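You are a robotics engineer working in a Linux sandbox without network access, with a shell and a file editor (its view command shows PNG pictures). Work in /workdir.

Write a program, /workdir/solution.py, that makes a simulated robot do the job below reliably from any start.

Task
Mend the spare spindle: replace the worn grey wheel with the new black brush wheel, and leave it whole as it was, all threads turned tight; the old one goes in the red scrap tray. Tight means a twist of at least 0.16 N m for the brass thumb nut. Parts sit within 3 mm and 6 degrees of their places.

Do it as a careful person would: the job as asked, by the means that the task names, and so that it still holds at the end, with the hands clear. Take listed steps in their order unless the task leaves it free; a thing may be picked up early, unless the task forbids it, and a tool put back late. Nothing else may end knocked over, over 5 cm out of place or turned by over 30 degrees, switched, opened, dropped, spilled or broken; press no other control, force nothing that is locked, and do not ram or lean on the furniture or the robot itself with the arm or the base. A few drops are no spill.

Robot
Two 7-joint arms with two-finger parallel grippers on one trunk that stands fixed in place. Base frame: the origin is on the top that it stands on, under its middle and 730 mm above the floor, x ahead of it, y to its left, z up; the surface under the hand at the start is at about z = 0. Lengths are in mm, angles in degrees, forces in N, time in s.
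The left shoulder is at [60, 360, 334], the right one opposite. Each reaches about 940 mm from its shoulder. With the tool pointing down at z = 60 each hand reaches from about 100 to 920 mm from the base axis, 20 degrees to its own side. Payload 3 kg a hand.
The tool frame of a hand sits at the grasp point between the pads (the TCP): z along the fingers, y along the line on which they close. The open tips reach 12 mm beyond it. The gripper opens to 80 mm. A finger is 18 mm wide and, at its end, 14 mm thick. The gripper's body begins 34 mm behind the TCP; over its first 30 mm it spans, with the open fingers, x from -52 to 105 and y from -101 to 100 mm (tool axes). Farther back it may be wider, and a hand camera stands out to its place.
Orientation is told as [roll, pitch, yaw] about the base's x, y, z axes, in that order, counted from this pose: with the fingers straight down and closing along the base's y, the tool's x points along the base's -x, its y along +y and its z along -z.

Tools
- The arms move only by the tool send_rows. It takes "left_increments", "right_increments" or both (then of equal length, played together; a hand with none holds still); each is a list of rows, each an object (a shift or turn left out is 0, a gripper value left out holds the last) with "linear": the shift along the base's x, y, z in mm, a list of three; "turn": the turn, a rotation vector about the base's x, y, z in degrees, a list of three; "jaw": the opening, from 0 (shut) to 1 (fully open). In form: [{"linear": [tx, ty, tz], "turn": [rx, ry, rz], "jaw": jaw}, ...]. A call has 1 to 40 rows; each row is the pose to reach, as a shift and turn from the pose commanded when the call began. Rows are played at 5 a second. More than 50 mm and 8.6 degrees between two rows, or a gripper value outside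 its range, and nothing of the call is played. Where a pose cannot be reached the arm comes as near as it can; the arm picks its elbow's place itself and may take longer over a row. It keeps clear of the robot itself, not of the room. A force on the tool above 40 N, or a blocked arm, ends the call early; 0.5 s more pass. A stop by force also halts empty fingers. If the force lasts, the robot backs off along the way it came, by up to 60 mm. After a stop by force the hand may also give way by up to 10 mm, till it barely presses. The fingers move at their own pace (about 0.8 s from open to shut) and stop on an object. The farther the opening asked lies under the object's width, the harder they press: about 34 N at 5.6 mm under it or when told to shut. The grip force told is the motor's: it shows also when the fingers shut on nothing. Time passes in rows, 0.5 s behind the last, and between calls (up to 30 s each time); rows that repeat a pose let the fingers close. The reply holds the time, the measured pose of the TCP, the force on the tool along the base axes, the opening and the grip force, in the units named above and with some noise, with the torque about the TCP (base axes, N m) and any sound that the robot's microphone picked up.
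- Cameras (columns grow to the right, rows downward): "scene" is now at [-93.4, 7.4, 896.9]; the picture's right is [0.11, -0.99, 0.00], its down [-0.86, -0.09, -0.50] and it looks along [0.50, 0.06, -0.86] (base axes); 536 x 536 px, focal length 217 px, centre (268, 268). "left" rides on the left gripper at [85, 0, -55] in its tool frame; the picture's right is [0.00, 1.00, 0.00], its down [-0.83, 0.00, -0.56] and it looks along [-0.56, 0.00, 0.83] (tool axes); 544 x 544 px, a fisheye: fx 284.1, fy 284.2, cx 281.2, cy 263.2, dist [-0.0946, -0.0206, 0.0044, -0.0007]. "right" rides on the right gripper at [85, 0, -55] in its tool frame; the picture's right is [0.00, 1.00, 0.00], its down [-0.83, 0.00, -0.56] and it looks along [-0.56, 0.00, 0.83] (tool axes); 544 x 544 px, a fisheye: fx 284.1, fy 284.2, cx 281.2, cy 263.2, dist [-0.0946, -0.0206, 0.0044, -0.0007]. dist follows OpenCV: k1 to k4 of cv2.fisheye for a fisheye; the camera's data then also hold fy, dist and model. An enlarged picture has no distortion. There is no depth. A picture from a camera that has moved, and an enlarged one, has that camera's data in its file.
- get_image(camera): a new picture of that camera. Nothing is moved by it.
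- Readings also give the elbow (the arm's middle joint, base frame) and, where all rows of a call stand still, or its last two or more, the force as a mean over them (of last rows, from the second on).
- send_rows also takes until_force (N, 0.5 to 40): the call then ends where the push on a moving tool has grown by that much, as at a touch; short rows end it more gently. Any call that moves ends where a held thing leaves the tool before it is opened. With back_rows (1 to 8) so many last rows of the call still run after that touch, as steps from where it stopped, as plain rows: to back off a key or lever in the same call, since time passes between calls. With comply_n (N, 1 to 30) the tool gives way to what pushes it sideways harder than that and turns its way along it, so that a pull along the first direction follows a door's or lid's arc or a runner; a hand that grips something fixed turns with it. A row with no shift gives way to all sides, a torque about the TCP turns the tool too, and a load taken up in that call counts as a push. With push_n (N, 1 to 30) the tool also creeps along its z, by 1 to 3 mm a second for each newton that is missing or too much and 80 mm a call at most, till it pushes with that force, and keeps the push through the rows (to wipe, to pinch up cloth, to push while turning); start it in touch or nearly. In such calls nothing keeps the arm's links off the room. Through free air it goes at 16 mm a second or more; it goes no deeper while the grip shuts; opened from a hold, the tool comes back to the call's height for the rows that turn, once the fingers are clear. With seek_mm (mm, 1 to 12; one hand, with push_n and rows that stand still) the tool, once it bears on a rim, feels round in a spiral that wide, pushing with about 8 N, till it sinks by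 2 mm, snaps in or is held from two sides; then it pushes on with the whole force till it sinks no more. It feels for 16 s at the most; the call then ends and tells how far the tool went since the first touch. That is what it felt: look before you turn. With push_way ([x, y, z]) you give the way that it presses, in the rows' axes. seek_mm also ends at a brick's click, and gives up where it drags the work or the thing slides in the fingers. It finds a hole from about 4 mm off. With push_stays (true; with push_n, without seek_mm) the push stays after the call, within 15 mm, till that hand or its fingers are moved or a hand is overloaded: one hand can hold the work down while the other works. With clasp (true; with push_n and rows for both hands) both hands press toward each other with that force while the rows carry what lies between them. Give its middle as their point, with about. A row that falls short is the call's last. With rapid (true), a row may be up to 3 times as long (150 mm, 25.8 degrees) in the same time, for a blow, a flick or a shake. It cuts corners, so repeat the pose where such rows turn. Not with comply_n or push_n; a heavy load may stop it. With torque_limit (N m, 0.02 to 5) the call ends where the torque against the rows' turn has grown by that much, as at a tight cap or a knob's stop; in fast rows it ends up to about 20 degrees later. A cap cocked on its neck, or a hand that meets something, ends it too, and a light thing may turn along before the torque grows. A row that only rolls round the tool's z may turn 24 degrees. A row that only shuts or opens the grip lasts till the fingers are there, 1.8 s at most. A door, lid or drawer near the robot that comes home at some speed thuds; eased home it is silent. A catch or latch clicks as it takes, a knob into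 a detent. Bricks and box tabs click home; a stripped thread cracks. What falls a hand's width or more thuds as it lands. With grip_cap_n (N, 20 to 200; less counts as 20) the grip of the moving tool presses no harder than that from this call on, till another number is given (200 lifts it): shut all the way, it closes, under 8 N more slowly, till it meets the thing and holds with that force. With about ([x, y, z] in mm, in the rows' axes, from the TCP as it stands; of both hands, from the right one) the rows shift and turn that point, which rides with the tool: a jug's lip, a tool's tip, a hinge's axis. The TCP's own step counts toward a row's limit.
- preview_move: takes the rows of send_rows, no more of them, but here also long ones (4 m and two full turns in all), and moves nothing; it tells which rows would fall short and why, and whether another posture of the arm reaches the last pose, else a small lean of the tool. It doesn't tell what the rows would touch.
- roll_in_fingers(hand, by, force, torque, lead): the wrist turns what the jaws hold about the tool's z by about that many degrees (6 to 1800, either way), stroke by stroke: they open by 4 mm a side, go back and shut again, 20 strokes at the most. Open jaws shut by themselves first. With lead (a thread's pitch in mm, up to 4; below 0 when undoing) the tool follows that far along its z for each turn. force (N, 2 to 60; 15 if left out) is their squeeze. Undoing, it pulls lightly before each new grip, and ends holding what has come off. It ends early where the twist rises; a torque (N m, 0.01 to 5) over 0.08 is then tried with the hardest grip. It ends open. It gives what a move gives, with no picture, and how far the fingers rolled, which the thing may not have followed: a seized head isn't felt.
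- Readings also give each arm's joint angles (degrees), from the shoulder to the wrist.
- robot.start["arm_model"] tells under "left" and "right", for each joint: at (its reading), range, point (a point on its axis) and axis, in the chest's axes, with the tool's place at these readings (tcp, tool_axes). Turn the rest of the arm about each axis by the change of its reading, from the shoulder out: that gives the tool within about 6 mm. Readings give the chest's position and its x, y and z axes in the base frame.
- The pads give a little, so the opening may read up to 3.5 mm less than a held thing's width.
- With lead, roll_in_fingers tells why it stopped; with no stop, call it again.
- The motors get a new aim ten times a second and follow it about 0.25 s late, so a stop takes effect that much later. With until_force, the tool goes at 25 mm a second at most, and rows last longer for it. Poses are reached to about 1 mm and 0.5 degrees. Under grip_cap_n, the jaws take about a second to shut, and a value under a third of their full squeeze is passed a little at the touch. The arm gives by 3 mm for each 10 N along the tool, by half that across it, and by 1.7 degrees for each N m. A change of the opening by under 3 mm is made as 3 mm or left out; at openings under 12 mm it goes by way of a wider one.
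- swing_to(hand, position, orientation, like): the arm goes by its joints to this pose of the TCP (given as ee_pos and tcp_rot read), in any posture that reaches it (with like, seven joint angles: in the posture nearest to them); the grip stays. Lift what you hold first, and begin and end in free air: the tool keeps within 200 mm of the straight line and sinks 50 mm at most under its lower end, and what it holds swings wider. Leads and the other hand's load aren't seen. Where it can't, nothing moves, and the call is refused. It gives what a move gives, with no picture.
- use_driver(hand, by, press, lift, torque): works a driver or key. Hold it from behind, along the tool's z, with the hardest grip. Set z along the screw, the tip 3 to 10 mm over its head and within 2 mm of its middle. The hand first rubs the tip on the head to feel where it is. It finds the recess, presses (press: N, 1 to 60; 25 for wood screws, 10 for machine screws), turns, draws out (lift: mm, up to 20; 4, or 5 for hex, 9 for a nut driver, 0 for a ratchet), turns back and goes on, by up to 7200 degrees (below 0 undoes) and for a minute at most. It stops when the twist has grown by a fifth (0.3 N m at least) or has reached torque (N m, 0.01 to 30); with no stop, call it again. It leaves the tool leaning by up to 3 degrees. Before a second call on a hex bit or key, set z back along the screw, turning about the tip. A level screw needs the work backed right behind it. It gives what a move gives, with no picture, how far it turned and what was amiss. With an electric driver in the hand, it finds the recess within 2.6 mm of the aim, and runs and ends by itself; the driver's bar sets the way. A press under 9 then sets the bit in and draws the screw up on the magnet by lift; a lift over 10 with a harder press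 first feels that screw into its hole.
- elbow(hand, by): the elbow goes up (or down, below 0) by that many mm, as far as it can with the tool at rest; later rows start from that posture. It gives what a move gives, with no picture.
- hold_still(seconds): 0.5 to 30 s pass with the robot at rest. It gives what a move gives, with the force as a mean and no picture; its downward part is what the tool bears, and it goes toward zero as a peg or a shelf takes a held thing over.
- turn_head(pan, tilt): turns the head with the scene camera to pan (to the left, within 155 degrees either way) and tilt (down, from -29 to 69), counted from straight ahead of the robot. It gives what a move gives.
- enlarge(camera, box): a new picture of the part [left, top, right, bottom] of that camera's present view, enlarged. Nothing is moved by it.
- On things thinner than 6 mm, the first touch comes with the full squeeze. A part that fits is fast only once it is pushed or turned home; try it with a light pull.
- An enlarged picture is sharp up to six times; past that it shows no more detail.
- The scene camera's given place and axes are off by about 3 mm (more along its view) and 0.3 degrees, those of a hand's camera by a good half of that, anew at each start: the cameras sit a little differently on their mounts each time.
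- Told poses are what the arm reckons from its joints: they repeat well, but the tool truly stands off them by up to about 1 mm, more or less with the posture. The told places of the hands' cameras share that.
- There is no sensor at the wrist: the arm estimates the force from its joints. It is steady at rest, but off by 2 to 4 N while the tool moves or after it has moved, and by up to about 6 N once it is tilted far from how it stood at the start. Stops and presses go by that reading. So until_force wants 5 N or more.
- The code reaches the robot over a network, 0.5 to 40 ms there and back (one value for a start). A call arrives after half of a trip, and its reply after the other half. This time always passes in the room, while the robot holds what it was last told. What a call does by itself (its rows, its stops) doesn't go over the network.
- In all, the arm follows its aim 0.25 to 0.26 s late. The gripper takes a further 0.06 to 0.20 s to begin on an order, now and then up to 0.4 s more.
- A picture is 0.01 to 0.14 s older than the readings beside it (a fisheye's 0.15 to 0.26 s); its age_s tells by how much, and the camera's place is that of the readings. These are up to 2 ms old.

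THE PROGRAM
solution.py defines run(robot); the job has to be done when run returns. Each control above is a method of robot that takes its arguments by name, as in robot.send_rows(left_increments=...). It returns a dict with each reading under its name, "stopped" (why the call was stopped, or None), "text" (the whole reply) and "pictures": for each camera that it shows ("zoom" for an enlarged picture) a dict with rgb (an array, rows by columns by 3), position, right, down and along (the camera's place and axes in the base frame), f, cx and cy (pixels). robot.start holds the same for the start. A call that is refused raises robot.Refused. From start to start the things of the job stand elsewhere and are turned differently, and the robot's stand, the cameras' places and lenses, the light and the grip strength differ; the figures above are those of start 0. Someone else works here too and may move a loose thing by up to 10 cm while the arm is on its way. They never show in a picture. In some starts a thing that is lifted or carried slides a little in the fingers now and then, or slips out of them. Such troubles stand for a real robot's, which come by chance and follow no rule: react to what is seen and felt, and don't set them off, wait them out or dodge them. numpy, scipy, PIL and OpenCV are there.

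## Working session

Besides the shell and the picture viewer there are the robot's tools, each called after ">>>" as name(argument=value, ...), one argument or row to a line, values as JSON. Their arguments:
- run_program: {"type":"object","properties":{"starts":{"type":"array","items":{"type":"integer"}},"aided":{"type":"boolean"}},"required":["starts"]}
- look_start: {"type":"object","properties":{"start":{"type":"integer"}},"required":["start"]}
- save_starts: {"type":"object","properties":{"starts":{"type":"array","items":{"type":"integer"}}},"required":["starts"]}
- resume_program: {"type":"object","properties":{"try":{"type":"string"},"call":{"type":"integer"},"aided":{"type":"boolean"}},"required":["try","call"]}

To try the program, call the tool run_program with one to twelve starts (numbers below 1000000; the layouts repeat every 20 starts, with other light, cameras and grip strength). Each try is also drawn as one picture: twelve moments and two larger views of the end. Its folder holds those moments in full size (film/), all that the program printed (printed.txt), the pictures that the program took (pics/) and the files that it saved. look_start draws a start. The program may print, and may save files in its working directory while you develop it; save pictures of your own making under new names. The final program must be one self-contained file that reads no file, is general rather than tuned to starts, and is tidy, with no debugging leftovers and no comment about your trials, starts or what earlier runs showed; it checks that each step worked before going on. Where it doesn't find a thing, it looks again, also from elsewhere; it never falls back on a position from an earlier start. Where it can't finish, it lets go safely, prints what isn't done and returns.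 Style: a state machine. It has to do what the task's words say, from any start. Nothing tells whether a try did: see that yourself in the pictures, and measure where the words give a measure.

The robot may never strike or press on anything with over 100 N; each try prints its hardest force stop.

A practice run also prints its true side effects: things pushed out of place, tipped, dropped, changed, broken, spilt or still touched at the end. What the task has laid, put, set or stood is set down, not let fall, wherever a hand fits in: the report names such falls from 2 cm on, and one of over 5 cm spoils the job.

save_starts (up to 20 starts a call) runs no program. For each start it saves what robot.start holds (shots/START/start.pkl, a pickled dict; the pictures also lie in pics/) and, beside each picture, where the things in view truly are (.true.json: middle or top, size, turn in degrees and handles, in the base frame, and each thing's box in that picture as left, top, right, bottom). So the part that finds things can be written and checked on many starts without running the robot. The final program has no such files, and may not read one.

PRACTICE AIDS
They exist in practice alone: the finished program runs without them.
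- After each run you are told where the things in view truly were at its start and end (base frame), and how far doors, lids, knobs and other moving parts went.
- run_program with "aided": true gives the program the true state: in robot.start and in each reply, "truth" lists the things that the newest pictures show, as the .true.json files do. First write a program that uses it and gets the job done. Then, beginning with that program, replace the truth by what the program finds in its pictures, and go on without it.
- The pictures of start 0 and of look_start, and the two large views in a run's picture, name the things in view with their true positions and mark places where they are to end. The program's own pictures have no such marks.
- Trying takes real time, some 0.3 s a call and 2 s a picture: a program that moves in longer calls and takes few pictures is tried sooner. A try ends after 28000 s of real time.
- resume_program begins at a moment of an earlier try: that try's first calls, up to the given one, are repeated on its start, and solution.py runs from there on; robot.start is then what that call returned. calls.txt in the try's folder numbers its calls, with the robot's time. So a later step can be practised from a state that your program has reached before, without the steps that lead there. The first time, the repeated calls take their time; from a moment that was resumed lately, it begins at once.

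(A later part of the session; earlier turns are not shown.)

```bash
cd /workdir && cat src/d_hand.py
```

```text
# ---------------------------------------------------------------------------- moving

class Link:
    """Calls the robot and keeps its newest readings."""

    def __init__(self, robot):
        self.robot, self.readings = robot, dict(robot.start)

    def call(self, name, **arguments):
        try:
            reply = getattr(self.robot, name)(**arguments)
        except self.robot.Refused as refusal:
            raise Trouble(f'{name} was refused ({refusal})') from refusal
        self.readings.update(reply)
        return reply

    def picture(self, camera, box=None):
        if box is None:
            return self.call('get_image', camera=camera)['pictures'][camera]
        return self.call('enlarge', camera=camera, box=box)['pictures']['zoom']


class Hand:
    """One hand and its camera. Its commanded pose is a place (aim), an azimuth and a lean."""

    ROW_TURN, ROW_ROLL, MOST_ROWS = 8.0, 23.0, 40
    FREE_STEP, CARRY_STEP, SLIDE_STEP, TOUCH_STEP = 40.0, 25.0, 5.0, 1.5

    def __init__(self, link, side, arm):
        self.link, self.side, self.arm = link, side, arm
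        self.held = None
        self.firm = True                # the held part sits squarely in the fingers
        self.azimuth = self.lean = 0.0
        self.skew = np.eye(3)           # how the tool is turned from what azimuth and lean say
        self.take_stock()
        self.way_out = None             # where it has to pass CARRY_Z on its way up
        self.lens = link.robot.start['pictures'][side]
        view = View(self.lens)
        self.mount = (view.position - self.position) @ self.tool, view.axes @ self.tool
        self.camera_shift = np.zeros(3)

    def reading(self, name):
        return np.array(self.link.readings[f'{self.side}_{name}'], float)

    position = property(lambda self: self.reading('ee_pos'))
    joints = property(lambda self: self.reading('joint angles'))
    width = property(lambda self: float(self.reading('width')))
    resting = property(lambda self: np.abs(self.joints - Arm.REST).max() < 25.0 and self.position[2] > 600.0)
    square = property(lambda self: np.allclose(self.skew, np.eye(3)))
    pose = property(lambda self: np.r_[self.aim, self.azimuth, self.lean])
    stance = property(lambda self: Stance(self.side, self.azimuth, self.lean, self.aim[:2], self.joints))

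    @property
    def tool(self):
        return Rotation.from_euler('xyz', self.reading('tcp_rot'), degrees=True).as_matrix() @ FINGERS_DOWN

    def axes(self, pose):
        return tool_axes(pose[3], pose[4]) @ self.skew

    def take_stock(self):
        """Takes the measured pose as the commanded one, as the robot does after a stop."""
        self.aim, self.aim_tool = self.position, self.tool
        self.azimuth += wrapped(bearing(np.cross(UP, self.tool[:, 1])) - self.azimuth)
        if length(turn_between(self.tool, self.axes(self.pose))) > self.ROW_TURN:
            self.skew = tool_axes(self.azimuth, self.lean).T @ self.tool

    def adopt(self, stance):
        """Counts azimuth and lean as the stance does, in which the hand stands."""
        self.azimuth, self.lean, self.skew = stance.azimuth, stance.lean, np.eye(3)

    def place_for(self, xy, z):
        """Where the TCP stands to hold a hub at xy."""
        return at(grip_place(xy, self.azimuth, self.lean), z)

    def grips(self, part):
        return -4.0 < self.width - 2.0 * part.hub < 2.5 if self.firm else self.width > 5.0

    def check_hold(self, reply):
        if self.held and ('left the tool' in (reply['stopped'] or '') or not self.grips(self.held)):
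            part, self.held = self.held, None
            self.take_stock()
            raise Trouble(f'the {part.name} slipped out')

    def path(self, targets, step, turn=ROW_TURN):
        """Poses, a step apart, along straight lines through the targets: places, with or without azimuth and lean."""
        poses = [self.pose]
        for target in targets:
            goal = np.hstack([np.r_[target], poses[-1][len(np.r_[target]):]])
            change = goal - poses[-1]
            count = np.ceil(max(length(change[:3]) / step, length(change[3:]) / turn, 1e-6))
            poses += list(np.linspace(poses[-1], goal, int(count) + 1)[1:])
        return poses[1:]

    def play(self, poses, jaw=None, **options):
        """Plays the poses, and tells why the robot stopped short of the last, if it did."""
        if length(turn_between(self.aim_tool, self.axes(self.pose))) > 0.5:
            poses = [self.pose] + poses
        for first in range(0, len(poses), self.MOST_ROWS):
            batch, start = poses[first:first + self.MOST_ROWS], self.aim
            rows = [{'linear': (pose[:3] - start).tolist(), **({} if jaw is None else {'jaw': jaw}),
                     'turn': turn_between(self.aim_tool, self.axes(pose)).tolist()} for pose in batch]
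            reply = self.link.call('send_rows', **{f'{self.side}_increments': rows}, **options)
            self.aim, (self.azimuth, self.lean) = batch[-1][:3], batch[-1][3:]
            self.aim_tool = self.axes(batch[-1])
            self.check_hold(reply)
            if reply['stopped']:
                if 'as far along as the tool got' in reply['stopped']:
                    way = (self.aim - start) / length(self.aim - start)
                    self.aim = start + way * ((self.position - start) @ way)
                else:
                    self.take_stock()
                return reply['stopped']
            if 'push_n' in options:
                self.aim = at(self.aim, self.position[2])
            if length(self.position - self.aim) > 7.0 or length(turn_between(self.tool, self.aim_tool)) > 4.0:
                self.take_stock()
                raise Trouble(f'the {self.side} hand fell short of its pose')
        return None

    def can_follow(self, *targets):
        """Whether the robot agrees to go through these targets, which keep the lean."""
        rows = [{'linear': (pose[:3] - self.aim).tolist(), 'turn': [0.0, 0.0, float(pose[3] - self.azimuth)]}
                for pose in self.path(targets, 120.0, 30.0)]
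        reply = self.link.call('preview_move', **{f'{self.side}_increments': rows})
        return not any('fall short' in name for name in reply)

    def travel(self, *targets, jaw=None):
        """Goes through free air."""
        stopped = self.play(self.path(targets, self.CARRY_STEP if self.held else self.FREE_STEP), jaw)
        if stopped:
            raise Trouble(f'the {self.side} hand was stopped on its way ({stopped})')
        self.aim = self.aim + 0.3 * (self.position - self.aim)

    def rise(self, z=CARRY_Z):
        """Goes up clear of whatever it is at."""
        way = []
        if self.way_out is not None and self.aim[2] < CARRY_Z - HOVER:
            way += [at(self.aim, max(self.aim[2], min(self.aim[2] + HOVER, 110.0))), at(self.way_out, CARRY_Z)]
        self.way_out = None
        last = way[-1] if way else self.aim
        if last[2] < z - 1.0:
            way.append(at(last, z))
        if way:
            self.travel(*way)

    def feel_to(self, z, force, step):
        """Goes straight up or down, unless it meets this force. Tells whether it got there."""
        return not self.play(self.path([at(self.aim, z)], step), until_force=force)

    def lower_to(self, z):
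        """Goes down, the last of the way slowly, till it is there or touches something. Tells where it got."""
        if self.feel_to(z + 4.0, 8.0, self.SLIDE_STEP):
            self.feel_to(z, 6.0, self.TOUCH_STEP)
        return self.position[2]

    def slide(self, z):
        """Goes up or down the shaft, and tries a little aside where it catches. Tells whether it got there."""
        middle, back = self.aim, 1.5 * np.sign(self.aim[2] - z)
        for aside, way in zip(np.linspace(0.6, 1.6, 8), itertools.count(0.0, 135.0)):
            if self.feel_to(z, 14.0, self.SLIDE_STEP):
                return True
            self.play(self.path([at(middle + aside * heading(way), self.aim[2] + back)], self.SLIDE_STEP))
        self.play(self.path([at(middle, self.aim[2])], self.SLIDE_STEP))
        return False

    def roll(self, angle, rise=0.0, pivot=None, turn=ROW_ROLL, **options):
        """Turns the upright tool round its own axis or round an upright one at the pivot."""
        poses = self.path([(self.aim + rise * UP, self.azimuth + angle)], self.FREE_STEP, turn)
        if pivot is not None:
            arm = at(self.aim, 0.0) - at(pivot, 0.0)
            for pose in poses:
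                pose[:3] += about_up(pose[3] - self.azimuth) @ arm - arm
        return self.play(poses, **options)

    def set_jaw(self, jaw):
        if jaw > 0.0:
            self.held = None
        self.play([self.pose] * 2, jaw)

    def take(self, part, firm=True):
        """Shuts the fingers on a part: on its hub, or if not firm, anyhow."""
        self.firm = firm
        self.set_jaw(0.0)
        if not self.grips(part):
            raise Trouble(f'the fingers missed the {part.name}')
        self.held = part

    def swing(self, joints):
        """Goes by the joints to a posture. Tells whether it got there."""
        position, tool = (value[0] for value in self.arm.forward(joints[None])[:2])
        angles = Rotation.from_matrix(tool @ FINGERS_DOWN).as_euler('xyz', degrees=True)
        reply = self.link.call('swing_to', hand=self.side, position=position.tolist(), orientation=angles.tolist(),
                               like=joints.tolist())
        self.take_stock()
        self.skew = tool_axes(self.azimuth, self.lean).T @ self.tool
        self.check_hold(reply)
        if reply['stopped'] or length(self.position - position) > 7.0:
            return False
        self.aim, self.aim_tool = position, tool
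        return True

    def look(self, centre, half=None):
        """A view with the hand's camera: the whole, or enlarged on a level square round a point."""
        self.check_hold(self.link.call('hold_still', seconds=0.5))
        right, down, along = self.mount[1] @ self.tool.T
        shift = self.tool @ self.camera_shift
        whole = View({**self.lens, 'position': self.position + self.tool @ self.mount[0],
                      'right': right, 'down': down, 'along': along}, shift)
        return View(self.link.picture(self.side, half and whole.box_round(centre, half)), shift)
```

```bash
cd /workdir && cat src/e_job.py; cat dev/build.sh; cat dev/dbg.py
```

```text
# ---------------------------------------------------------------------------- the job

class Job:
    """The state machine. Each state is a method that does one step, checks it, and returns the next state."""

    SURE, GAUGED = 0.45, 0.5        # least score of a thing that is spotted, least share of a gauged edge
    MOST_TROUBLES, MOST_STEPS = 7, 200
    STROKE, TWIST, AJAR = 270.0, 0.3, 0.65

    def __init__(self, robot):
        self.link, self.bench = Link(robot), Bench()
        self.planner = Planner(robot.start, self.bench)
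        self.hands = {side: Hand(self.link, side, arm) for side, arm in self.planner.arms.items()}
        self.main = self.hand = self.hands['left']
        self.part = None                # the part that is being dealt with
        self.stance = {}                # at the spindle, by lean
        self.axis = {}                  # the shaft's, as the main hand sees it, by lean
        self.firm = True                # the held part sits squarely in the fingers
        self.surveyed = self.laid_out = self.scrapped = self.tight = self.inspected = False
        self.troubles = Counter()

    def run(self):
        state = self.choose
        for _ in range(self.MOST_STEPS):
            try:
                state = state()
            except Trouble as trouble:
                print(f'{state.__name__}: {trouble}')
                self.troubles[state, self.part] += 1
                state = self.recover if self.troubles[state, self.part] <= self.MOST_TROUBLES else None
            if state is None:
                break
        self.finish()

    def choose(self):
        """Picks the next step from what is where."""
        stack, hand = self.bench.stack, self.hand
        rebuilding = stack == MENDED[:len(stack)] and self.scrapped
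        if hand.held:
            if hand.held is GREY:
                return self.scrap if self.surveyed else self.park
            fits = hand is self.main and hand.lean == hand.held.lean and self.firm
            if not (rebuilding and hand.held is MENDED[len(stack)] and fits):
                return self.park
            return self.start_nut if hand.held is NUT else self.put_on
        if not self.surveyed:
            return self.survey
        if not self.axis:
            return self.sight_shaft
        for part in [BLACK] + AS_FOUND:
            if part not in stack and part not in self.bench.loose:
                self.part = part
                return self.search
        if not self.laid_out:
            return self.lay_out
        if stack != MENDED[:len(stack)]:
            self.part = stack[-1]
            return self.undo_nut if self.part is NUT else self.take_off
        if stack != MENDED or not self.scrapped:
            self.part = MENDED[len(stack)] if self.scrapped else GREY
            return self.pick_up
        if not self.tight:
            return self.tighten
        return None if self.inspected else self.inspect

    # ---- getting about

    def swing(self, hand, goal):
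        """Swings a hand to a posture by a clear route. Tells whether it got there."""
        hand.rise(SWING_Z)
        load = hand.held.radius if hand.held else 0.0
        route = self.planner.route(hand.side, hand.joints, goal, load) if self.bench.mapped else [goal]
        for posture in route or []:
            before, held = hand.joints, hand.held
            try:
                if not hand.swing(posture):
                    hand.swing(before)
                    return False
            except Trouble:
                if hand.held is not held:
                    raise
                return False
        return bool(route)

    def rest_arms(self, but=None):
        """Takes the arms out of each other's way, and out of the head camera's view of the table."""
        for hand in self.hands.values():
            if hand is not but and not hand.resting and not self.swing(hand, Arm.REST):
                hand.travel(at(0.8 * hand.aim[:2] + 0.2 * hand.arm.shoulder + [30.0, 0.0], hand.aim[2] + 80.0))
                if not self.swing(hand, Arm.REST):
                    raise Trouble(f'the {hand.side} arm does not get to its rest')

    def stand(self, stances, xy, z):
        """Takes up the first stance from which the robot agrees to come down to z, and waits at CARRY_Z."""
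        for stance in stances[:3] + stances[3:33:3]:
            hand = self.hands[stance.side]
            self.rest_arms(but=hand)
            self.hand = hand
            if self.swing(hand, stance.joints):
                hand.adopt(stance)
                way = [at(stance.place, CARRY_Z), hand.place_for(xy, min(z + HOVER, CARRY_Z)), hand.place_for(xy, z)]
                if hand.can_follow(*[(point, stance.azimuth) for point in way]):
                    hand.travel(way[0], jaw=None if hand.held else 1.0)
                    return stance
        raise Trouble('no stance reaches the place')

    def stand_at_spindle(self, lean):
        """Brings the main hand over the shaft, in the same stance each time for a lean."""
        low = self.bench.top_of(BLACK) + BLACK.grip if lean else NUT_TOP_Z + NUT.grip
        stances = [self.stance[lean]] if lean in self.stance else self.planner.stances(
            ['left'], self.bench.spindle, low, [lean], ('spindle',), turn=0.0 if lean else self.STROKE)
        self.stance[lean] = self.stand(stances, self.axis.get(lean, self.bench.spindle), low)

    def carry_to(self, options, z):
        """Carries the held part to the first (place, azimuth) at which the robot agrees to lower it to z."""
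        hand = self.hand
        for place, azimuth in itertools.islice(options, 12 if hand.square else 0):
            goal = grip_place(place, azimuth, hand.lean)
            if hand.can_follow((at(goal, CARRY_Z), azimuth), (at(goal, z), azimuth)):
                hand.travel((at(goal, CARRY_Z), azimuth))
                return place
        return None

    def ways_to_spindle(self, stance, part):
        """For carrying a part over the shaft, with the hand facing as it has to: the best azimuth and its ease."""
        facing = self.stance[part.lean].azimuth + self.STROKE * (part is NUT)
        azimuths = stance.azimuth + wrapped(facing - stance.azimuth) + np.array([0.0, -360.0, 360.0])
        ease = self.planner.carries(stance, part, np.tile(self.axis[part.lean], (3, 1)), azimuths,
                                    self.bench.top_of(part) + part.grip, ('spindle',))
        return azimuths[ease.argmax()], ease.max()

    def carry_to_spindle(self):
        hand, part = self.main, self.main.held
        azimuth, ease = self.ways_to_spindle(hand.stance, part)
        z = self.bench.top_of(part) + part.grip
        if ease < Planner.LEAST_EASE or self.carry_to([(self.axis[part.lean], azimuth)], z) is None:
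            self.stand_at_spindle(part.lean)
            if part is NUT:
                hand.roll(self.STROKE, turn=hand.ROW_TURN)

    def fitting_stances(self, part, top):
        """Stances in which the main hand takes a loose part as it is to be fitted, the best first."""
        stances = self.planner.stances(['left'], top, top[2] + part.grip, [part.lean], self.bench.under(part, top),
                                       self.stance[part.lean].joints)
        return [stance for stance in stances if stance.ease > Planner.FAIR_EASE]

    def set_down(self, floor):
        """Lowers the held part till it stands, lets go and rises. Tells whether it got down to the floor."""
        hand, part = self.hand, self.hand.held
        z = floor + part.height + part.grip
        hand.travel(at(hand.aim, z + HOVER))
        if hand.feel_to(z + 6.0, 8.0, hand.SLIDE_STEP):
            hand.feel_to(z - 0.5, 6.0, hand.TOUCH_STEP)
        down = hand.position[2] < z + (13.0 if self.firm else 20.0)
        if down:
            hand.set_jaw(1.0)
        hand.rise()
        return down

    # ---- looking

    def gauge(self, part, guess, reach, rises=(0.0,)):
        """Looks closely at a part's top: the view and the top's middle, or None for that."""
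        view = self.hand.look(guess, part.hub + reach + 6.0)
        share, top = gauge_top(view, part, guess, reach, rises)
        return view, top if share > self.GAUGED else None

    def gauge_nut(self):
        """The height of the top of the nut on its thread."""
        _, top = self.gauge(NUT, at(self.axis[NUT.lean], NUT_TOP_Z), 5.0, np.arange(-2.0, 13.0, 2.0))
        if top is None or length(top[:2] - self.axis[NUT.lean]) > 4.0:
            raise Trouble('the nut is not seen on the shaft')
        return top[2]

    def head_view(self):
        """The whole table as the head sees it past the resting arms."""
        self.rest_arms()
        self.link.call('turn_head', pan=0.0, tilt=66.0)
        self.link.call('hold_still', seconds=0.5)
        return View(self.link.picture('scene'))

    def head_tiles(self, whole):
        for y in (-130.0, 260.0, -480.0):
            centre = np.array([330.0, y, 0.0])
            yield View(self.link.picture('scene', whole.box_round(centre, 300.0))), centre

    def spot_loose(self, part, view, centre, reach, floors=(0.0,)):
        """Notes where a part lies, if the view shows it within reach of the centre, at one of these levels."""
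        bench = self.bench

        def allowed(points):
            ground = at(points, 10.0)
            others = [length(points - top) > 25.0 for other, top in bench.loose.items() if other is not part]
            stack = (length(points[..., :2] - bench.spindle) > 45.0) | (points[..., 2] > bench.top_of_stack())
            return np.all([bench.off_room(ground) > -10.0, stack, *others], 0)

        score, top = max((spot_part(view, part, at(centre, floor + part.height), reach, allowed) for floor in floors),
                         key=lambda entry: entry[0] - 0.002 * entry[1][2])
        if score > self.SURE:
            bench.loose[part] = top
        return score > self.SURE

    def see_loose(self, part, reach=130.0):
        """Looks for a part round the place where it was last known. Tells how far from there it is."""
        known = self.bench.loose.pop(part)
        view, floor = self.hand.look(known, reach + 30.0), known[2] - part.height
        if not self.spot_loose(part, view, known, reach, {0.0, floor, floor + 12.0}):
            raise Trouble(f'the {part.name} is not where it was')
        return length(self.bench.loose[part] - known)

    def see_tray(self):
        """Looks for the tray round the place where it was last known. Tells how far from there it is."""
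        known = at(self.bench.tray, TRAY_HEIGHT - 5.0)
        score, tray, yaw = spot_tray(self.hand.look(known), known, 130.0)
        if score < 0.35:
            self.surveyed = False
            raise Trouble('the scrap tray is not where it was')
        self.bench.tray, self.bench.tray_yaw = tray[:2], yaw
        return length(tray - known)

    def seen_on_spindle(self, part):
        """Looks whether a part has fallen back on the spindle, and notes where it is."""
        bench = self.bench
        self.stand_at_spindle(part.lean)
        axis, seat = self.axis[part.lean], bench.top_of_stack()
        view = self.hand.look(at(axis, seat), 90.0)
        if not self.spot_loose(part, view, axis, 55.0, {seat, seat - DISC_DEPTH, SHAFT_TIP_Z - 2.0}):
            return False
        top = bench.loose[part]
        if length(top[:2] - axis) < 5.0 and top[2] < seat + part.height + 3.0 and part is not NUT:
            del bench.loose[part]
            bench.stack.append(part)
        return True

    # ---- states that find things

    def survey(self):
        """Finds the table, the leaflet, the tray and the spindle."""
        bench, whole = self.bench, self.head_view()
        (bench.far_edge, bench.left_edge, bench.right_edge), (bench.leaflet, bench.leaflet_yaw) = spot_table(whole)
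        score, tray, yaw = spot_tray(whole, np.array([350.0, 0.0, TRAY_HEIGHT / 2]), 600.0)
        if score < self.SURE:
            raise Trouble('the scrap tray is not seen')
        bench.tray, bench.tray_yaw = tray[:2], yaw
        if not self.axis:
            tiles = list(self.head_tiles(whole))
            score, top = max((spot_spindle(view, centre, 330.0, lambda points: bench.off_room(at(points, 0.0)) > 30.0)
                              for view, centre in tiles), key=lambda entry: entry[0])
            if score < 0.3:
                raise Trouble('the spindle is not seen')
            bench.spindle, self.stance = top[:2], {}
            any(self.spot_loose(BLACK, view, centre, 400.0) for view, centre in tiles)
        self.surveyed = True
        return self.choose

    def sight_shaft(self):
        """Looks at the nut from several sides, for the shaft's axis and for the camera's place on the hand."""
        hand, bench = self.main, self.bench
        hand.camera_shift, self.surveyed = np.zeros(3), False
        self.stand_at_spindle(NUT.lean)
        view, top = self.gauge(NUT, at(bench.spindle, NUT_TOP_Z), 28.0, (-4.0, 0.0, 4.0))
        if top is None:
            raise Trouble('the nut is not seen')
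        bench.spindle = along_ray(view, top, NUT_TOP_Z)[:2]
        sightings = []
        for height, turn in ((60.0, 0.0), (60.0, 180.0), (18.0, 0.0), (18.0, -180.0)):
            if turn:
                hand.roll(turn)
            else:
                hand.travel(at(bench.spindle, NUT_TOP_Z + height))
            view, top = self.gauge(NUT, at(bench.spindle, NUT_TOP_Z), 16.0, (-6.0, -3.0, 0.0, 3.0, 6.0))
            if top is None:
                raise Trouble('the nut is not seen')
            sightings.append((view, hand.tool, top))
        bench.spindle, hand.camera_shift = sight_axis(sightings)
        self.stand_at_spindle(LEAN)
        hand.travel(hand.place_for(bench.spindle, NUT_TOP_Z + 20.0))
        view, top = self.gauge(NUT, at(bench.spindle, NUT_TOP_Z), 6.0)
        if top is None or length(top - at(bench.spindle, NUT_TOP_Z)) > 4.0:
            raise Trouble('the views of the nut disagree')
        self.axis = {NUT.lean: bench.spindle, LEAN: along_ray(view, top, NUT_TOP_Z)[:2]}
        self.surveyed = True
        return self.choose

    def search(self):
        """Looks for a part that is not where it was known to be: under the hand, on the spindle, all over."""
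        bench, part, hand, floors = self.bench, self.part, self.hand, (0.0, 12.0, 24.0)
        here = at(hand.aim, 0.0)
        if length(here[:2] - bench.spindle) < 80.0 and self.seen_on_spindle(part):
            return self.choose
        if not hand.resting and self.spot_loose(part, hand.look(here, 180.0), here, 150.0, floors):
            return self.choose
        if any(self.spot_loose(part, *tile, 400.0, floors) for tile in self.head_tiles(self.head_view())):
            return self.choose
        if self.seen_on_spindle(part):
            return self.choose
        for x, y in itertools.product((240.0, 480.0), np.arange(bench.right_edge + 170.0, bench.left_edge, 240.0)):
            centre = np.array([x, y, 0.0])
< truncated lines 301-356 >
...uppermost part by its hub."""
        hand, part = self.main, self.part
        self.stand_at_spindle(LEAN)
        z = self.bench.top_of(part) + part.grip
        hand.travel(hand.place_for(self.axis[LEAN], SHAFT_TIP_Z + 22.0))
        if not hand.feel_to(z, 12.0, hand.SLIDE_STEP) and hand.position[2] > z + 2.0:
            raise Trouble('the hand met something beside the shaft')
        if not hand.take(part):
            raise Trouble(f'the fingers missed the {part.name}')
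        return self.lift_off

    def lift_off(self):
        """Draws the gripped part up the shaft and off it."""
        hand, part = self.main, self.bench.stack.pop()
        hand.held, self.firm = part, True
        if not hand.slide(SHAFT_TIP_Z + part.height + part.grip + 6.0):
            hand.set_jaw(1.0)
            self.bench.stack.append(part)
            raise Trouble(f'the {part.name} sticks on the shaft')
        hand.rise()
        return self.choose

    # ---- states that move loose parts

    def parkings(self):
        """Places and azimuths for setting the held part down, so that the main hand can take it again."""
        hand, part = self.hand, self.hand.held
        options = self.planner.parkings(hand.stance, part)
        if part is GREY or (hand is self.main and hand.lean == part.lean):
            yield from options[:3] + options[3::5]
        else:
            for place in list(dict.fromkeys(tuple(place) for place, _ in options))[:40]:
                if len(self.fitting_stances(part, at(place, part.height))) > 2:
                    yield from [option for option in options if tuple(option[0]) == place][:2]

    def park(self):
        """Stands the held part on a free place of the table."""
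        hand, part, bench = self.hand, self.hand.held, self.bench
        z = part.height + part.grip
        place = self.carry_to(self.parkings(), z)
        if place is None:
            for place in self.planner.free_places(part)[0]:
                stances = self.planner.stances([hand.side], place, z, [hand.lean], (part,), hand.joints)
                if stances and (part is GREY or self.fitting_stances(part, at(place, part.height))):
                    break
            else:
                raise Trouble(f'no free place for the {part.name} is in reach')
            hand.way_out = self.stand(stances, place, z).place
            hand.travel(hand.place_for(place, z + HOVER))
        if not self.set_down(0.0):
            bench.taken.append(place)
            raise Trouble('something lies on the place')
        bench.loose[part] = at(place, part.height)
        self.see_loose(part)
        return self.choose

    def scrap(self):
        """Lays the worn wheel in the tray."""
        hand, bench = self.hand, self.bench
        z = TRAY_FLOOR + GREY.height + GREY.grip
        azimuths = hand.azimuth + np.arange(-180.0, 181.0, 15.0)
        ease = self.planner.carries(hand.stance, GREY, np.tile(bench.tray, (len(azimuths), 1)), azimuths, z, ('tray',))
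        order = np.argsort(np.abs(azimuths - hand.azimuth) / 400.0 - ease)
        if self.carry_to([(bench.tray, azimuths[i]) for i in order if ease[i] > Planner.LEAST_EASE], z) is None:
            stances = self.planner.stances([hand.side], bench.tray, z, [hand.lean], ('tray', GREY), hand.joints)
            if not stances:
                return self.park
            self.stand(stances, bench.tray, z)
        hand.travel(hand.place_for(bench.tray, z + HOVER))
        if self.see_tray() > 25.0:
            hand.rise()
            return self.scrap
        hand.travel(hand.place_for(bench.tray, z + HOVER))
        if not self.set_down(TRAY_FLOOR):
            raise Trouble('the worn wheel met something over the tray')
        bench.loose[GREY] = at(bench.tray, TRAY_FLOOR + GREY.height)
        self.see_loose(GREY)
        self.see_tray()
        self.scrapped = bench.in_tray(bench.loose[GREY], GREY)
        return self.choose

    def pick_up(self):
        """Takes a loose part: with the main hand as it is to be fitted, or else in any way, to stand it elsewhere."""
        part, bench = self.part, self.bench
        top = bench.loose[part]
        z, stances = top[2] + part.grip, self.fitting_stances(part, top)
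        if not stances or self.troubles[self.pick_up, part] % 3 == 2:
            stances = self.planner.stances(self.hands, top, z, {part.lean, part.lean / 2, 0.0}, bench.under(part, top))
        elif part is not GREY:
            stances[:15] = sorted(stances[:15], key=lambda stance: self.ways_to_spindle(stance, part)[1] < 0.3)
        stance, hand = self.stand(stances, top[:2], z), self.hand
        if self.see_loose(part) > 25.0:
            return self.pick_up
        hand.way_out, top = stance.place, bench.loose[part]
        hand.travel(hand.place_for(top, top[2] + part.grip + HOVER))
        view, seen = self.gauge(part, top, 12.0, (-8.0, -4.0, 0.0, 4.0, 8.0))
        if seen is None:
            raise Trouble(f'the {part.name} is not under the hand')
        top = seen if abs(seen[2] - top[2]) > (2.5 if hand is self.main else 5.0) else along_ray(view, seen, top[2])
        z = top[2] + part.grip
        hand.travel(hand.place_for(top, z + 25.0))
        if hand.feel_to(z + 4.0, 8.0, hand.SLIDE_STEP):
            hand.feel_to(z, 6.0, hand.TOUCH_STEP)
        if hand.position[2] > z + 3.0 or not hand.take(part):
            raise Trouble(f'the fingers missed the {part.name}')
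        del bench.loose[part]
        self.firm = True
        hand.rise()
        return self.choose

    # ---- states that put the spindle together

    def over_shaft(self):
        """Sets the held part's bore just over the shaft's tip. Gives the way from the TCP to its top."""
        hand, part = self.main, self.main.held
        self.carry_to_spindle()
        usual = -hand.place_for(np.zeros(2), part.grip)
        _, top = self.gauge(part, hand.position + usual, 9.0, np.arange(-8.0, 5.0, 2.0))
        if top is None or length(top - hand.position - usual) > 4.5:
            self.firm = False
            raise Trouble(f'the {part.name} has shifted in the fingers')
        offset = top - hand.position
        hand.travel(at(self.axis[part.lean], SHAFT_TIP_Z + part.height + 4.0) - offset)
        return offset

    def put_on(self):
        """Slides the held part down the shaft to its seat."""
        hand, part = self.main, self.main.held
        seat = self.bench.top_of(part) - self.over_shaft()[2]
        over = hand.aim
        for nudge in [np.zeros(3), *(1.5 * heading(np.arange(0.0, 360.0, 90.0)))]:
            if nudge.any():
                hand.travel(at(hand.aim, over[2]), over + nudge)
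            if hand.feel_to(over[2] - 12.0, 7.0, hand.TOUCH_STEP):
                break
        else:
            self.firm = False
            raise Trouble(f'the {part.name} does not go over the shaft')
        if hand.slide(seat + 4.0):
            hand.feel_to(seat - 1.0, 6.0, hand.TOUCH_STEP)
        if hand.position[2] > seat + 11.0:
            self.firm = False
            raise Trouble(f'the {part.name} sticks on the shaft')
        hand.set_jaw(1.0)
        self.bench.stack.append(part)
        hand.travel(at(hand.aim, max(hand.aim[2] + 15.0, SHAFT_TIP_Z)))
        _, top = self.gauge(part, at(self.axis[LEAN], self.bench.top_of(part)), 4.0, (0.0, 3.0, 6.0, 9.0))
        if top is not None and top[2] > self.bench.top_of(part) + 3.0:
            print(f'the {part.name} looks {top[2] - self.bench.top_of(part):.1f} mm high')
        hand.rise()
        return self.choose

    def start_nut(self):
        """Sets the nut on the shaft and turns it till a light pull no longer lifts it."""
        hand = self.main
        self.over_shaft()
        hand.feel_to(hand.aim[2] - 8.0, 5.0, 1.0)
        hand.roll(-self.STROKE, pivot=self.axis[NUT.lean], turn=12.0, push_n=5.0)
        if hand.feel_to(hand.aim[2] + 5.0, 6.0, 1.0):
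            raise Trouble('the thread has not caught')
        hand.set_jaw(self.AJAR)
        self.bench.stack.append(NUT)
        return self.choose

    def tighten(self):
        """Runs the nut down, and twists it till the wrist has felt the twist twice over."""
        hand, fall = self.main, PITCH * self.STROKE / 360.0
        top = self.reach_for_nut()
        while top > NUT_TOP_Z + 1.0:
            share = min(1.0, (top - NUT_TOP_Z - 0.7) / fall)
            hand.roll(share * self.STROKE)
            self.turn_nut(-share * self.STROKE, -share * fall)
            top -= share * fall
            hand.set_jaw(self.AJAR)
        felt = 0
        for _ in range(8):
            reply = self.link.call('roll_in_fingers', hand=hand.side, by=180.0, force=40.0, torque=self.TWIST, lead=PITCH)
            hand.take_stock()
            felt = felt + 1 if 'twist' in (reply['stopped'] or '') else 0
            if felt == 2:
                self.tight = True
                hand.set_jaw(1.0)
                return self.choose
        raise Trouble('the nut has not come tight')

    def inspect(self):
        """Checks that the nut is as low as it was, and that the worn wheel still lies in the tray."""
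        bench, self.part = self.bench, GREY
        self.stand_at_spindle(NUT.lean)
        excess = self.gauge_nut() - NUT_TOP_Z
        if excess > 1.5:
            self.tight = False
            raise Trouble(f'the nut stands {excess:.1f} mm too high')
        tray = at(bench.tray, TRAY_FLOOR + GREY.height)
        self.stand(self.planner.stances(['left'], tray, CARRY_Z, [LEAN / 2], near=self.main.joints), tray, CARRY_Z)
        self.see_tray()
        self.scrapped = False
        self.see_loose(GREY)
        self.scrapped = self.inspected = bench.in_tray(bench.loose[GREY], GREY)
        return self.choose

    # ---- states for when things go wrong, and for the end

    def recover(self):
        """Gets the hand clear after a step that went wrong."""
        hand = self.hand
        if not hand.held:
            hand.set_jaw(1.0)
        if hand.aim[2] < CARRY_Z - 15.0:
            at_shaft = length(hand.aim[:2] - self.bench.spindle) < 20.0
            hand.slide(CARRY_Z - 10.0 if at_shaft else hand.aim[2] + 15.0)
        hand.rise()
        return self.choose

    def finish(self):
        """Puts down what is held, takes the hands clear, and tells what is not done."""
        for step in (self.recover, self.park, lambda: self.set_down(0.0), self.rest_arms):
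            try:
                if self.hand.held or step in (self.recover, self.rest_arms):
                    step()
            except Trouble as trouble:
                print(f'finish: {trouble}')
        undone = [f'the {part.name} is not on the spindle' for part in MENDED if part not in self.bench.stack]
        undone += ['the worn wheel is not in the tray'] * (not self.scrapped) + ['the nut is not tight'] * (not self.tight)
        print('Not done: ' + '; '.join(undone) if undone else 'The spindle is mended.')


def run(robot):
    Job(robot).run()
#!/bin/bash
cd /workdir; cat src/[a-z]_*.py > solution.py
if [ "$1" = dbg ]; then cat dev/dbg.py >> solution.py; fi
python3 -c "import ast;ast.parse(open('solution.py').read())" && wc -l solution.py


# ======== development harness ========
import time as _time, pickle as _pickle, traceback as _tb, builtins as _b
_LOG=open('log.txt','w'); _T={}; _N=[0]; _J=[None]; _DATA=[]
np.set_printoptions(precision=1,suppress=True,linewidth=200)
def _log(*a): _b.print(*a,file=_LOG,flush=True)
def print(*a): _b.print(*a); _log('!!',*a)
def _true(name):
    t=_T.get(name)
    return None if t is None else (np.array([*t['centre'][:2],t['foot_top_z'][1]]),t['tilt'])
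_call=Link.call
def _dcall(self,name,**k):
    _N[0]+=1
    try: r=_call(self,name,**k)
    except Trouble as e: _log('  #%d'%_N[0],name,'REFUSED',e); _N[0]-=0; raise
    t=r.get('truth')
    if t and r.get('pictures'):
        _T.update({x['name']:x for x in (t['things'] if isinstance(t,dict) else t)})
    if name in('send_rows','swing_to','roll_in_fingers'):
        side=k.get('hand') or ('left' if 'left_increments' in k else 'right')
        ex=[l for l in r['text'].split('\n') if not l.startswith(('left_','right_','chest','head','clock','left joints','right joints','taken'))]
        opt={a:b for a,b in k.items() if a in('until_force','push_n','torque_limit','seek_mm')}
        _log('  #%d %.0fs %s %s'%(_N[0],r['clock'],name[:4],side[0]),opt or '','p',r[side+'_ee_pos'],'F',r[side+'_ft_force'],'w',r[side+'_width'],'ff',r[side+'_finger_force'],('q',[round(x) for x in r[side+'_joint angles']],'dq',round(np.abs(np.array(k['like'])-r[side+'_joint angles']).max())) if name=='swing_to' else '',' | '.join(e[:130] for e in ex if not e.startswith('stops so far') or r['stopped']))
    elif name=='preview_move' and any('short' in x for x in r): _log('  #%d preview'%_N[0],r['text'][:200])
    return r
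Link.call=_dcall
def _wrap_seen(name):
    f=globals()[name]
    def g(view,part,centre,*a,**k):
        t=_time.process_time(); out=f(view,part,centre,*a,**k); tr=_true(part.name)
        _log('    %s #%d %s %.2f'%(name,_N[0],part.name,out[0]),out[1],'err',tr and out[1]-tr[0],'tilt',tr and tr[1],'%.1fs'%(_time.process_time()-t))
        _DATA.append(dict(png=cv2.imencode('.png',view.picture['rgb'][...,::-1])[1] if _J[0].now in('search',) or out[0]<0.6 else None,f=name,call=_N[0],part=part.name,pic={a:b for a,b in view.picture.items() if a!='rgb'},pos=view.position,centre=centre,args=[x for x in a if not callable(x)],out=out,truth=dict(_T),state=_J[0].now,held=bool(_J[0].hand.held),tool=_J[0].hand.tool,tcp=_J[0].hand.position))
        return out
    globals()[name]=g
_wrap_seen('gauge_top'); _wrap_seen('spot_part')
_st=spot_tray
def spot_tray(view,centre,reach):
    out=_st(view,centre,reach); t=_T.get('spindle scrap')
    _log('    spot_tray #%d %.2f'%(_N[0],out[0]),out[1],out[2],'err',t and out[1][:2]-t['top'][:2]); return out
def _wrap_state(name):
    f=getattr(Job,name)
    def g(self):
        self.now=name; _log('== %s %s t=%.0f call %d'%(name,self.part and self.part.name,self.link.readings['clock'],_N[0])); return f(self)
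    g.__name__=name; setattr(Job,name,g)
for _n in 'survey sight_shaft lay_out undo_nut take_off lift_off park scrap pick_up put_on start_nut tighten inspect search recover finish'.split(): _wrap_state(_n)
_rec=Job.recover
def _recover(self):
    out=_rec(self)
    if _T and self.part is not None and not self.hand.held:
        r=self.link.robot.get_image(camera=self.hand.side); _N[0]+=1
        for x in (r['truth']['things'] if isinstance(r['truth'],dict) else r['truth']):
            if x['name']==self.part.name: _log('!! TRUTH',x['name'],x['centre'],'tilt',x['tilt'],x['foot_top_z'],'hand',self.hand.position)
    return out
_recover.__name__='recover'; Job.recover=_recover
def run(robot):
    j=_J[0]=Job(robot); j.now=''
    try: j.run()
    except Exception: _b.print(_tb.format_exc()[-900:]); _log(_tb.format_exc())
    _pickle.dump(_DATA,open('data.pkl','wb'))
```

```bash
cd /workdir && sed -n 296,360p src/e_job.py; cat dev/x_drop.py; cat dev/sumlog.sh dev/env.py dev/tru.py dev/tplan.py dev/shots.py dev/gdata.py; ls runs | tail -40
```

```text
            return self.choose
        if self.seen_on_spindle(part):
            return self.choose
        for x, y in itertools.product((240.0, 480.0), np.arange(bench.right_edge + 170.0, bench.left_edge, 240.0)):
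            centre = np.array([x, y, 0.0])
            stances = self.planner.stances(self.hands, centre, CARRY_Z, [LEAN / 2])
            if stances:
                self.stand(stances, centre, CARRY_Z)
                if self.spot_loose(part, self.hand.look(centre, 220.0), centre, 200.0, floors):
                    return self.choose
        self.troubles[self.search, part] += self.MOST_TROUBLES // 2
        raise Trouble(f'the {part.name} is not seen')

    def lay_out(self):
        """Sees to it that the main hand can take the new wheel, and keeps the room for that free."""
        top = self.bench.loose[BLACK]
        stances = self.fitting_stances(BLACK, top)
        if not stances:
            self.part = BLACK
            return self.pick_up
        azimuth = stances[0].azimuth
        self.bench.kept = [top - 75.0 * heading(azimuth) + side * heading(azimuth + 90.0) for side in (-55.0, 55.0)]
        self.laid_out = True
        return self.choose

    # ---- states that take the spindle apart

    def undo_nut(self):
        """Turns the nut up its thread, stroke by stroke, till a light pull lifts it."""
        hand, axis, rise = self.main, self.axis[NUT.lean], PITCH * self.STROKE / 360.0
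        top = self.reach_for_nut()
        while top < SHAFT_TIP_Z + NUT.height + 3.0:
            self.turn_nut(self.STROKE, rise)
            top += rise
            if top > SHAFT_TIP_Z + NUT.height - 4.0:
                if hand.feel_to(top + NUT.grip + 5.0, 6.0, 1.0):
                    return self.lift_off
                hand.play([(at(axis, top + NUT.grip), hand.azimuth)])
            hand.set_jaw(self.AJAR)
            hand.roll(-self.STROKE)
        raise Trouble('the nut has not come free')

    def reach_for_nut(self):
        """Sets the open fingers round the nut on its thread. Gives the height of its top."""
        hand = self.main
        self.stand_at_spindle(NUT.lean)
        top = self.gauge_nut()
        hand.travel(at(self.axis[NUT.lean], top + 16.0), jaw=self.AJAR)
        if not hand.feel_to(top + NUT.grip, 10.0, hand.SLIDE_STEP):
            raise Trouble('the fingers met something beside the nut')
        return top

    def turn_nut(self, angle, rise):
        self.main.set_jaw(0.0)
        if not self.main.grips(NUT):
            raise Trouble('the fingers missed the nut')
        if self.main.roll(angle, rise):
            raise Trouble('the stroke was stopped')

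    def take_off(self):
        """Grips the uppermost part by its hub."""
        hand, part = self.main, self.part
        self.stand_at_spindle(LEAN)
        z = self.bench.top_of(part) + part.grip
        hand.travel(hand.place_for(self.axis[LEAN], SHAFT_TIP_Z + 22.0))

# ======== drop experiment ========
import pickle as _pk
_SH=[]
def _truth(r):
    t=r.get('truth') or []
    return {x['name']:x for x in (t['things'] if isinstance(t,dict) else t)}
def _keep(kind,part,view,**k):
    _SH.append(dict(kind=kind,part=part and part.name,png=cv2.imencode('.png',view.picture['rgb'][...,::-1])[1],pic={a:b for a,b in view.picture.items() if a!='rgb'},pos=view.position,truth=dict(_T),**k))
class Drop(Job):
    def survey(self):
        out=Job.survey(self)
        w=self.head_view(); _keep('whole0',None,w)
        for v,c in self.head_tiles(w): _keep('tile0',None,v,centre=c)
        self.dice=np.random.default_rng(int(abs(self.link.readings['left_ee_pos'][0]*10+self.bench.spindle[0]*1000)))
        self.dropped=[]
        return out
    def lay_out(self):
        self.laid_out=True; return self.choose
    def choose(self):
        if self.bench.stack==[GREY] and not self.hand.held: return self.shoot
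        return Job.choose(self)
    def park(self):
        hand,part,b=self.hand,self.hand.held,self.bench
        o=self.planner.parkings(hand.stance,part); place=o[int(self.dice.integers(min(len(o),60)))][0]
        way=(place-b.spindle)/length(place-b.spindle)
        r=self.dice.uniform(25,75) if self.dice.random()<0.5 else self.dice.uniform(85,140)
        hand.held=None
        poses=hand.path([(at(hand.aim[:2]+way*(r+25),hand.aim[2]),hand.azimuth)],25.0)
        rows=hand.rows(poses); rows[max(0,len(rows)-3)]['jaw']=1.0
        self.link.call('send_rows',left_increments=rows); hand.aim=poses[-1][0]
        self.link.call('hold_still',seconds=5.0); _T.pop(part.name,None)
        self.link.picture('left')
        if part.name not in _T: self.head_view()
        t=_T.get(part.name)
        _b.print('DROP',part.name,'r %.0f'%r,t and (np.round(np.array(t['centre'][:2])-b.spindle),t['centre'][2],'tilt',t['tilt']))
        if t and length(np.array(t['centre'][:2])-b.spindle)<4 and part is not NUT: b.stack.append(part)
        else:
            b.loose[part]=at(t['centre'],t['centre'][2]+part.height/2) if t else np.array([-900.,0,0]); self.dropped.append(part)
        return self.choose
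    def shoot(self):
        w=self.head_view(); _keep('whole',None,w)
        for v,c in self.head_tiles(w): _keep('tile',None,v,centre=c)
        for part in self.dropped:
            t=_T.get(part.name)
            if not t or t['centre'][2]<0: continue
            c=np.array(t['centre'])
            try:
                st=self.planner.stances(['left'],c,CARRY_Z-20,[LEAN/2],turn=90.0) or self.planner.stances(self.hands,c,CARRY_Z-20,[LEAN/2])
                self.stand(st,c,CARRY_Z-20); hand=self.hand
                for k in range(2):
                    _keep('hand',part,hand.look(c,160.),centre=c,half=160); _keep('hand',part,hand.look(c,60.),centre=c,half=60)
                    if k==0: hand.travel((hand.aim,hand.azimuth+90.0))
            except Trouble as e: _b.print('shoot',part.name,e)
        return None
    def finish(self): pass
def run(robot):
    j=_J[0]=Drop(robot); j.now=''
    try: j.run()
    except Exception: _b.print(_tb.format_exc()[-900:]); _log(_tb.format_exc())
    _pk.dump(_SH,open('shots.pkl','wb'))
#!/bin/bash
# usage: sumlog.sh 015
cd /workdir
for d in $(ls -d runs/$1_start* | sort -V); do
  echo "--- $d  $(grep '^==' $d/log.txt | tail -1 | cut -d' ' -f2- | sed 's/.* t=/t=/')  refused:$(grep -c REFUSED $d/log.txt) dq>15:$(grep -o "'dq', [0-9]*" $d/log.txt | awk '$2>15' | wc -l) heldswing:$(grep ' swin ' $d/log.txt | grep -c 'ff [1-9][0-9]') 40N:$(grep -c 'passed its limit' $d/log.txt) leant:$(grep -c 'leant' $d/log.txt)"
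  grep '^!!\|Error' $d/log.txt | cut -c1-170 | head -${2:-12}
done
import sys,glob,json,time,pickle; sys.path.insert(0,'/workdir/dev')
from tru import *
exec(''.join(open('/workdir/src/'+f).read() for f in('a_facts.py','b_vision.py','c_plan.py')))
np.set_printoptions(precision=2,suppress=True,linewidth=200)
def load(f):
    f=f.replace('.png',''); p=json.load(open(f+'.json')); p['rgb']=cv2.imread(f+'.png')[...,::-1].copy(); return p
def pics(run): return sorted(glob.glob(f'/workdir/runs/{run}/pics/*.png'))[3:]
import pickle,json,glob,numpy as np
def layout(s):
    T={}
    for f in sorted(glob.glob(f'/workdir/shots/{s%20}/pics/*.true.json')):
        t=json.load(open(f)); t=t['things'] if isinstance(t,dict) else t
        T.update({x['name']:x for x in t})
    return T
import sys,pickle,time,types; sys.path.insert(0,'/workdir/dev')
from tru import *
exec(open('/workdir/src/a_facts.py').read()+open('/workdir/src/c_plan.py').read())
np.set_printoptions(precision=0,suppress=True,linewidth=200)
def bench_of(s):
    T=layout(s); b=Bench(); b.spindle=np.array(T['brass thumb nut']['centre'][:2]); b.tray=np.array(T['spindle scrap']['top'][:2])
    L=T['leaflet']; b.leaflet_yaw=L['yaw']+90; b.leaflet=np.array(L['centre'][:2])-96.5*heading(b.leaflet_yaw)[:2]
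    b.far_edge=b.spindle[0]+455; b.left_edge=b.spindle[1]+625; b.right_edge=b.spindle[1]-620
    b.loose[BLACK]=at(T['black brush wheel']['centre'],30); return b
def d(st,n=1): return ' | '.join('%s az%d l%d e%.2f'%(s.side[0],s.azimuth,s.lean,s.ease) for s in st[:n]) or 'NONE'
if __name__=='__main__':
  for s in map(int,sys.argv[1:]) if sys.argv[1:] else range(20):
    st=pickle.load(open(f'/workdir/shots/{s}/start.pkl','rb')); b=bench_of(s); P=Planner(st,b); t=time.time()
    if s==0: print(P.arms['left'].forward(Arm.REST[None])[:2],P.other_arm['left'][[0,4,13,14,18]])
    e0=[P.swings(k,np.array([st[k+'_joint angles']]),Arm.REST,0)[0] for k in('left','right')]
    n=P.stances(['left'],b.spindle,170,[0],('spindle',),turn=270)
    w=P.stances(['left'],b.spindle,74,[LEAN],('spindle',))
    k=P.stances(['left'],b.loose[BLACK],34,[LEAN],(BLACK,),w[0].joints); k2=P.stances(['left','right'],b.loose[BLACK],34,[LEAN,25,0],(BLACK,))
    R=lambda a,c,side='left':len(P.route(side,a,c) or [])
    r=[R(Arm.REST,n[0].joints),R(n[0].joints,w[0].joints),R(w[0].joints,Arm.REST)]+([R(w[0].joints,k[0].joints),R(k[0].joints,Arm.REST)] if k else ['-'])+[R(Arm.REST,k2[0].joints,k2[0].side)]
    print(s,'start %.1f %.1f'%tuple(e0),'nut',d(n),' tilt',d(w),' black',d(k),' any',d(k2),'routes',r,'%.1fs'%(time.time()-t))
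    out=[]
    for p in AS_FOUND[:0:-1]:
        b.stack.pop(); o=P.parkings(n[0] if p is NUT else w[0],p); b.loose[p]=at(o[0][0],p.height); out.append('%s%s'%(o[0][0],len(o)))
    b.stack=[]
    k=P.stances(['left'],b.loose[BLACK],34,[LEAN],(BLACK,),w[0].joints)
    az=w[0].azimuth+np.arange(-180.,181,15); e=P.carries(w[0],GREY,np.tile(b.tray,(len(az),1)),az,38,('tray',))
    print('      ',*out,'black then',d(k),'tray %.2f'%e.max())
exec(open('/workdir/dev/env.py').read())
def shots(run):
    out=pickle.load(open(f'/workdir/runs/{run}/shots.pkl','rb'))
    for s in out:
        s['pic']['rgb']=cv2.imdecode(s['png'],1)[...,::-1].copy(); s['view']=View(s['pic'],s['pos']-np.array(s['pic']['position'])); s['run']=run
    return out
RUNS=[d.split('/')[-2] for d in sorted(glob.glob('/workdir/runs/016_*/shots.pkl'))]
def sheet(ims,cols,S=260,f='/workdir/pics/m.png'):
    W=np.zeros((S*((len(ims)+cols-1)//cols),S*cols,3),np.uint8)
    for i,(im,t) in enumerate(ims):
        im=cv2.resize(np.ascontiguousarray(im),(S,S),interpolation=cv2.INTER_AREA); cv2.putText(im,t,(2,12),0,0.42,(255,255,0),1)
        W[i//cols*S:i//cols*S+S,i%cols*S:i%cols*S+S]=im
    cv2.imwrite(f,W[...,::-1])
exec(open('/workdir/dev/shots.py').read())
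import os
PART={p.name:p for p in AS_FOUND+[BLACK]}
def entries(run,f='gauge_top'):
    D=pickle.load(open(f'/workdir/runs/{run}/data.pkl','rb'))
    files={}
    for j in glob.glob(f'/workdir/runs/{run}/pics/*.json'):
        if 'true' in j: continue
        p=json.load(open(j)); files[tuple(np.round(p['position']+p['along']+[p['f']],1))]=j[:-5]
    for d in D:
        if d['f']!=f: continue
        if d['png'] is not None: rgb=cv2.imdecode(d['png'],1)[...,::-1].copy()
        else:
            k=tuple(np.round(list(d['pic']['position'])+list(d['pic']['along'])+[d['pic']['f']],1))
            if k not in files: continue
            rgb=cv2.imread(files[k]+'.png')[...,::-1].copy()
        d['view']=View({**d['pic'],'rgb':rgb},d['pos']-np.array(d['pic']['position'])); d['P']=PART[d['part']]; d['run']=run
        t=d['truth'].get(d['part']); d['true']=t and np.array([*t['centre'][:2],t['foot_top_z'][1]])
        yield d
010_start14
010_start17
010_start19
010_start3
010_start5
010_start6
010_start7
010_start9
011_start0
011_start1
011_start2
011_start3
012_start1
013_start3
014_start0
014_start10
014_start2
014_start5
015_start0
015_start10
015_start11
015_start12
015_start14
015_start17
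015_start19
015_start3
015_start6
015_start7
016_start21
016_start22
016_start24
016_start25
016_start26
016_start28
016_start29
016_start31
016_start33
016_start35
016_start36
016_start38
```

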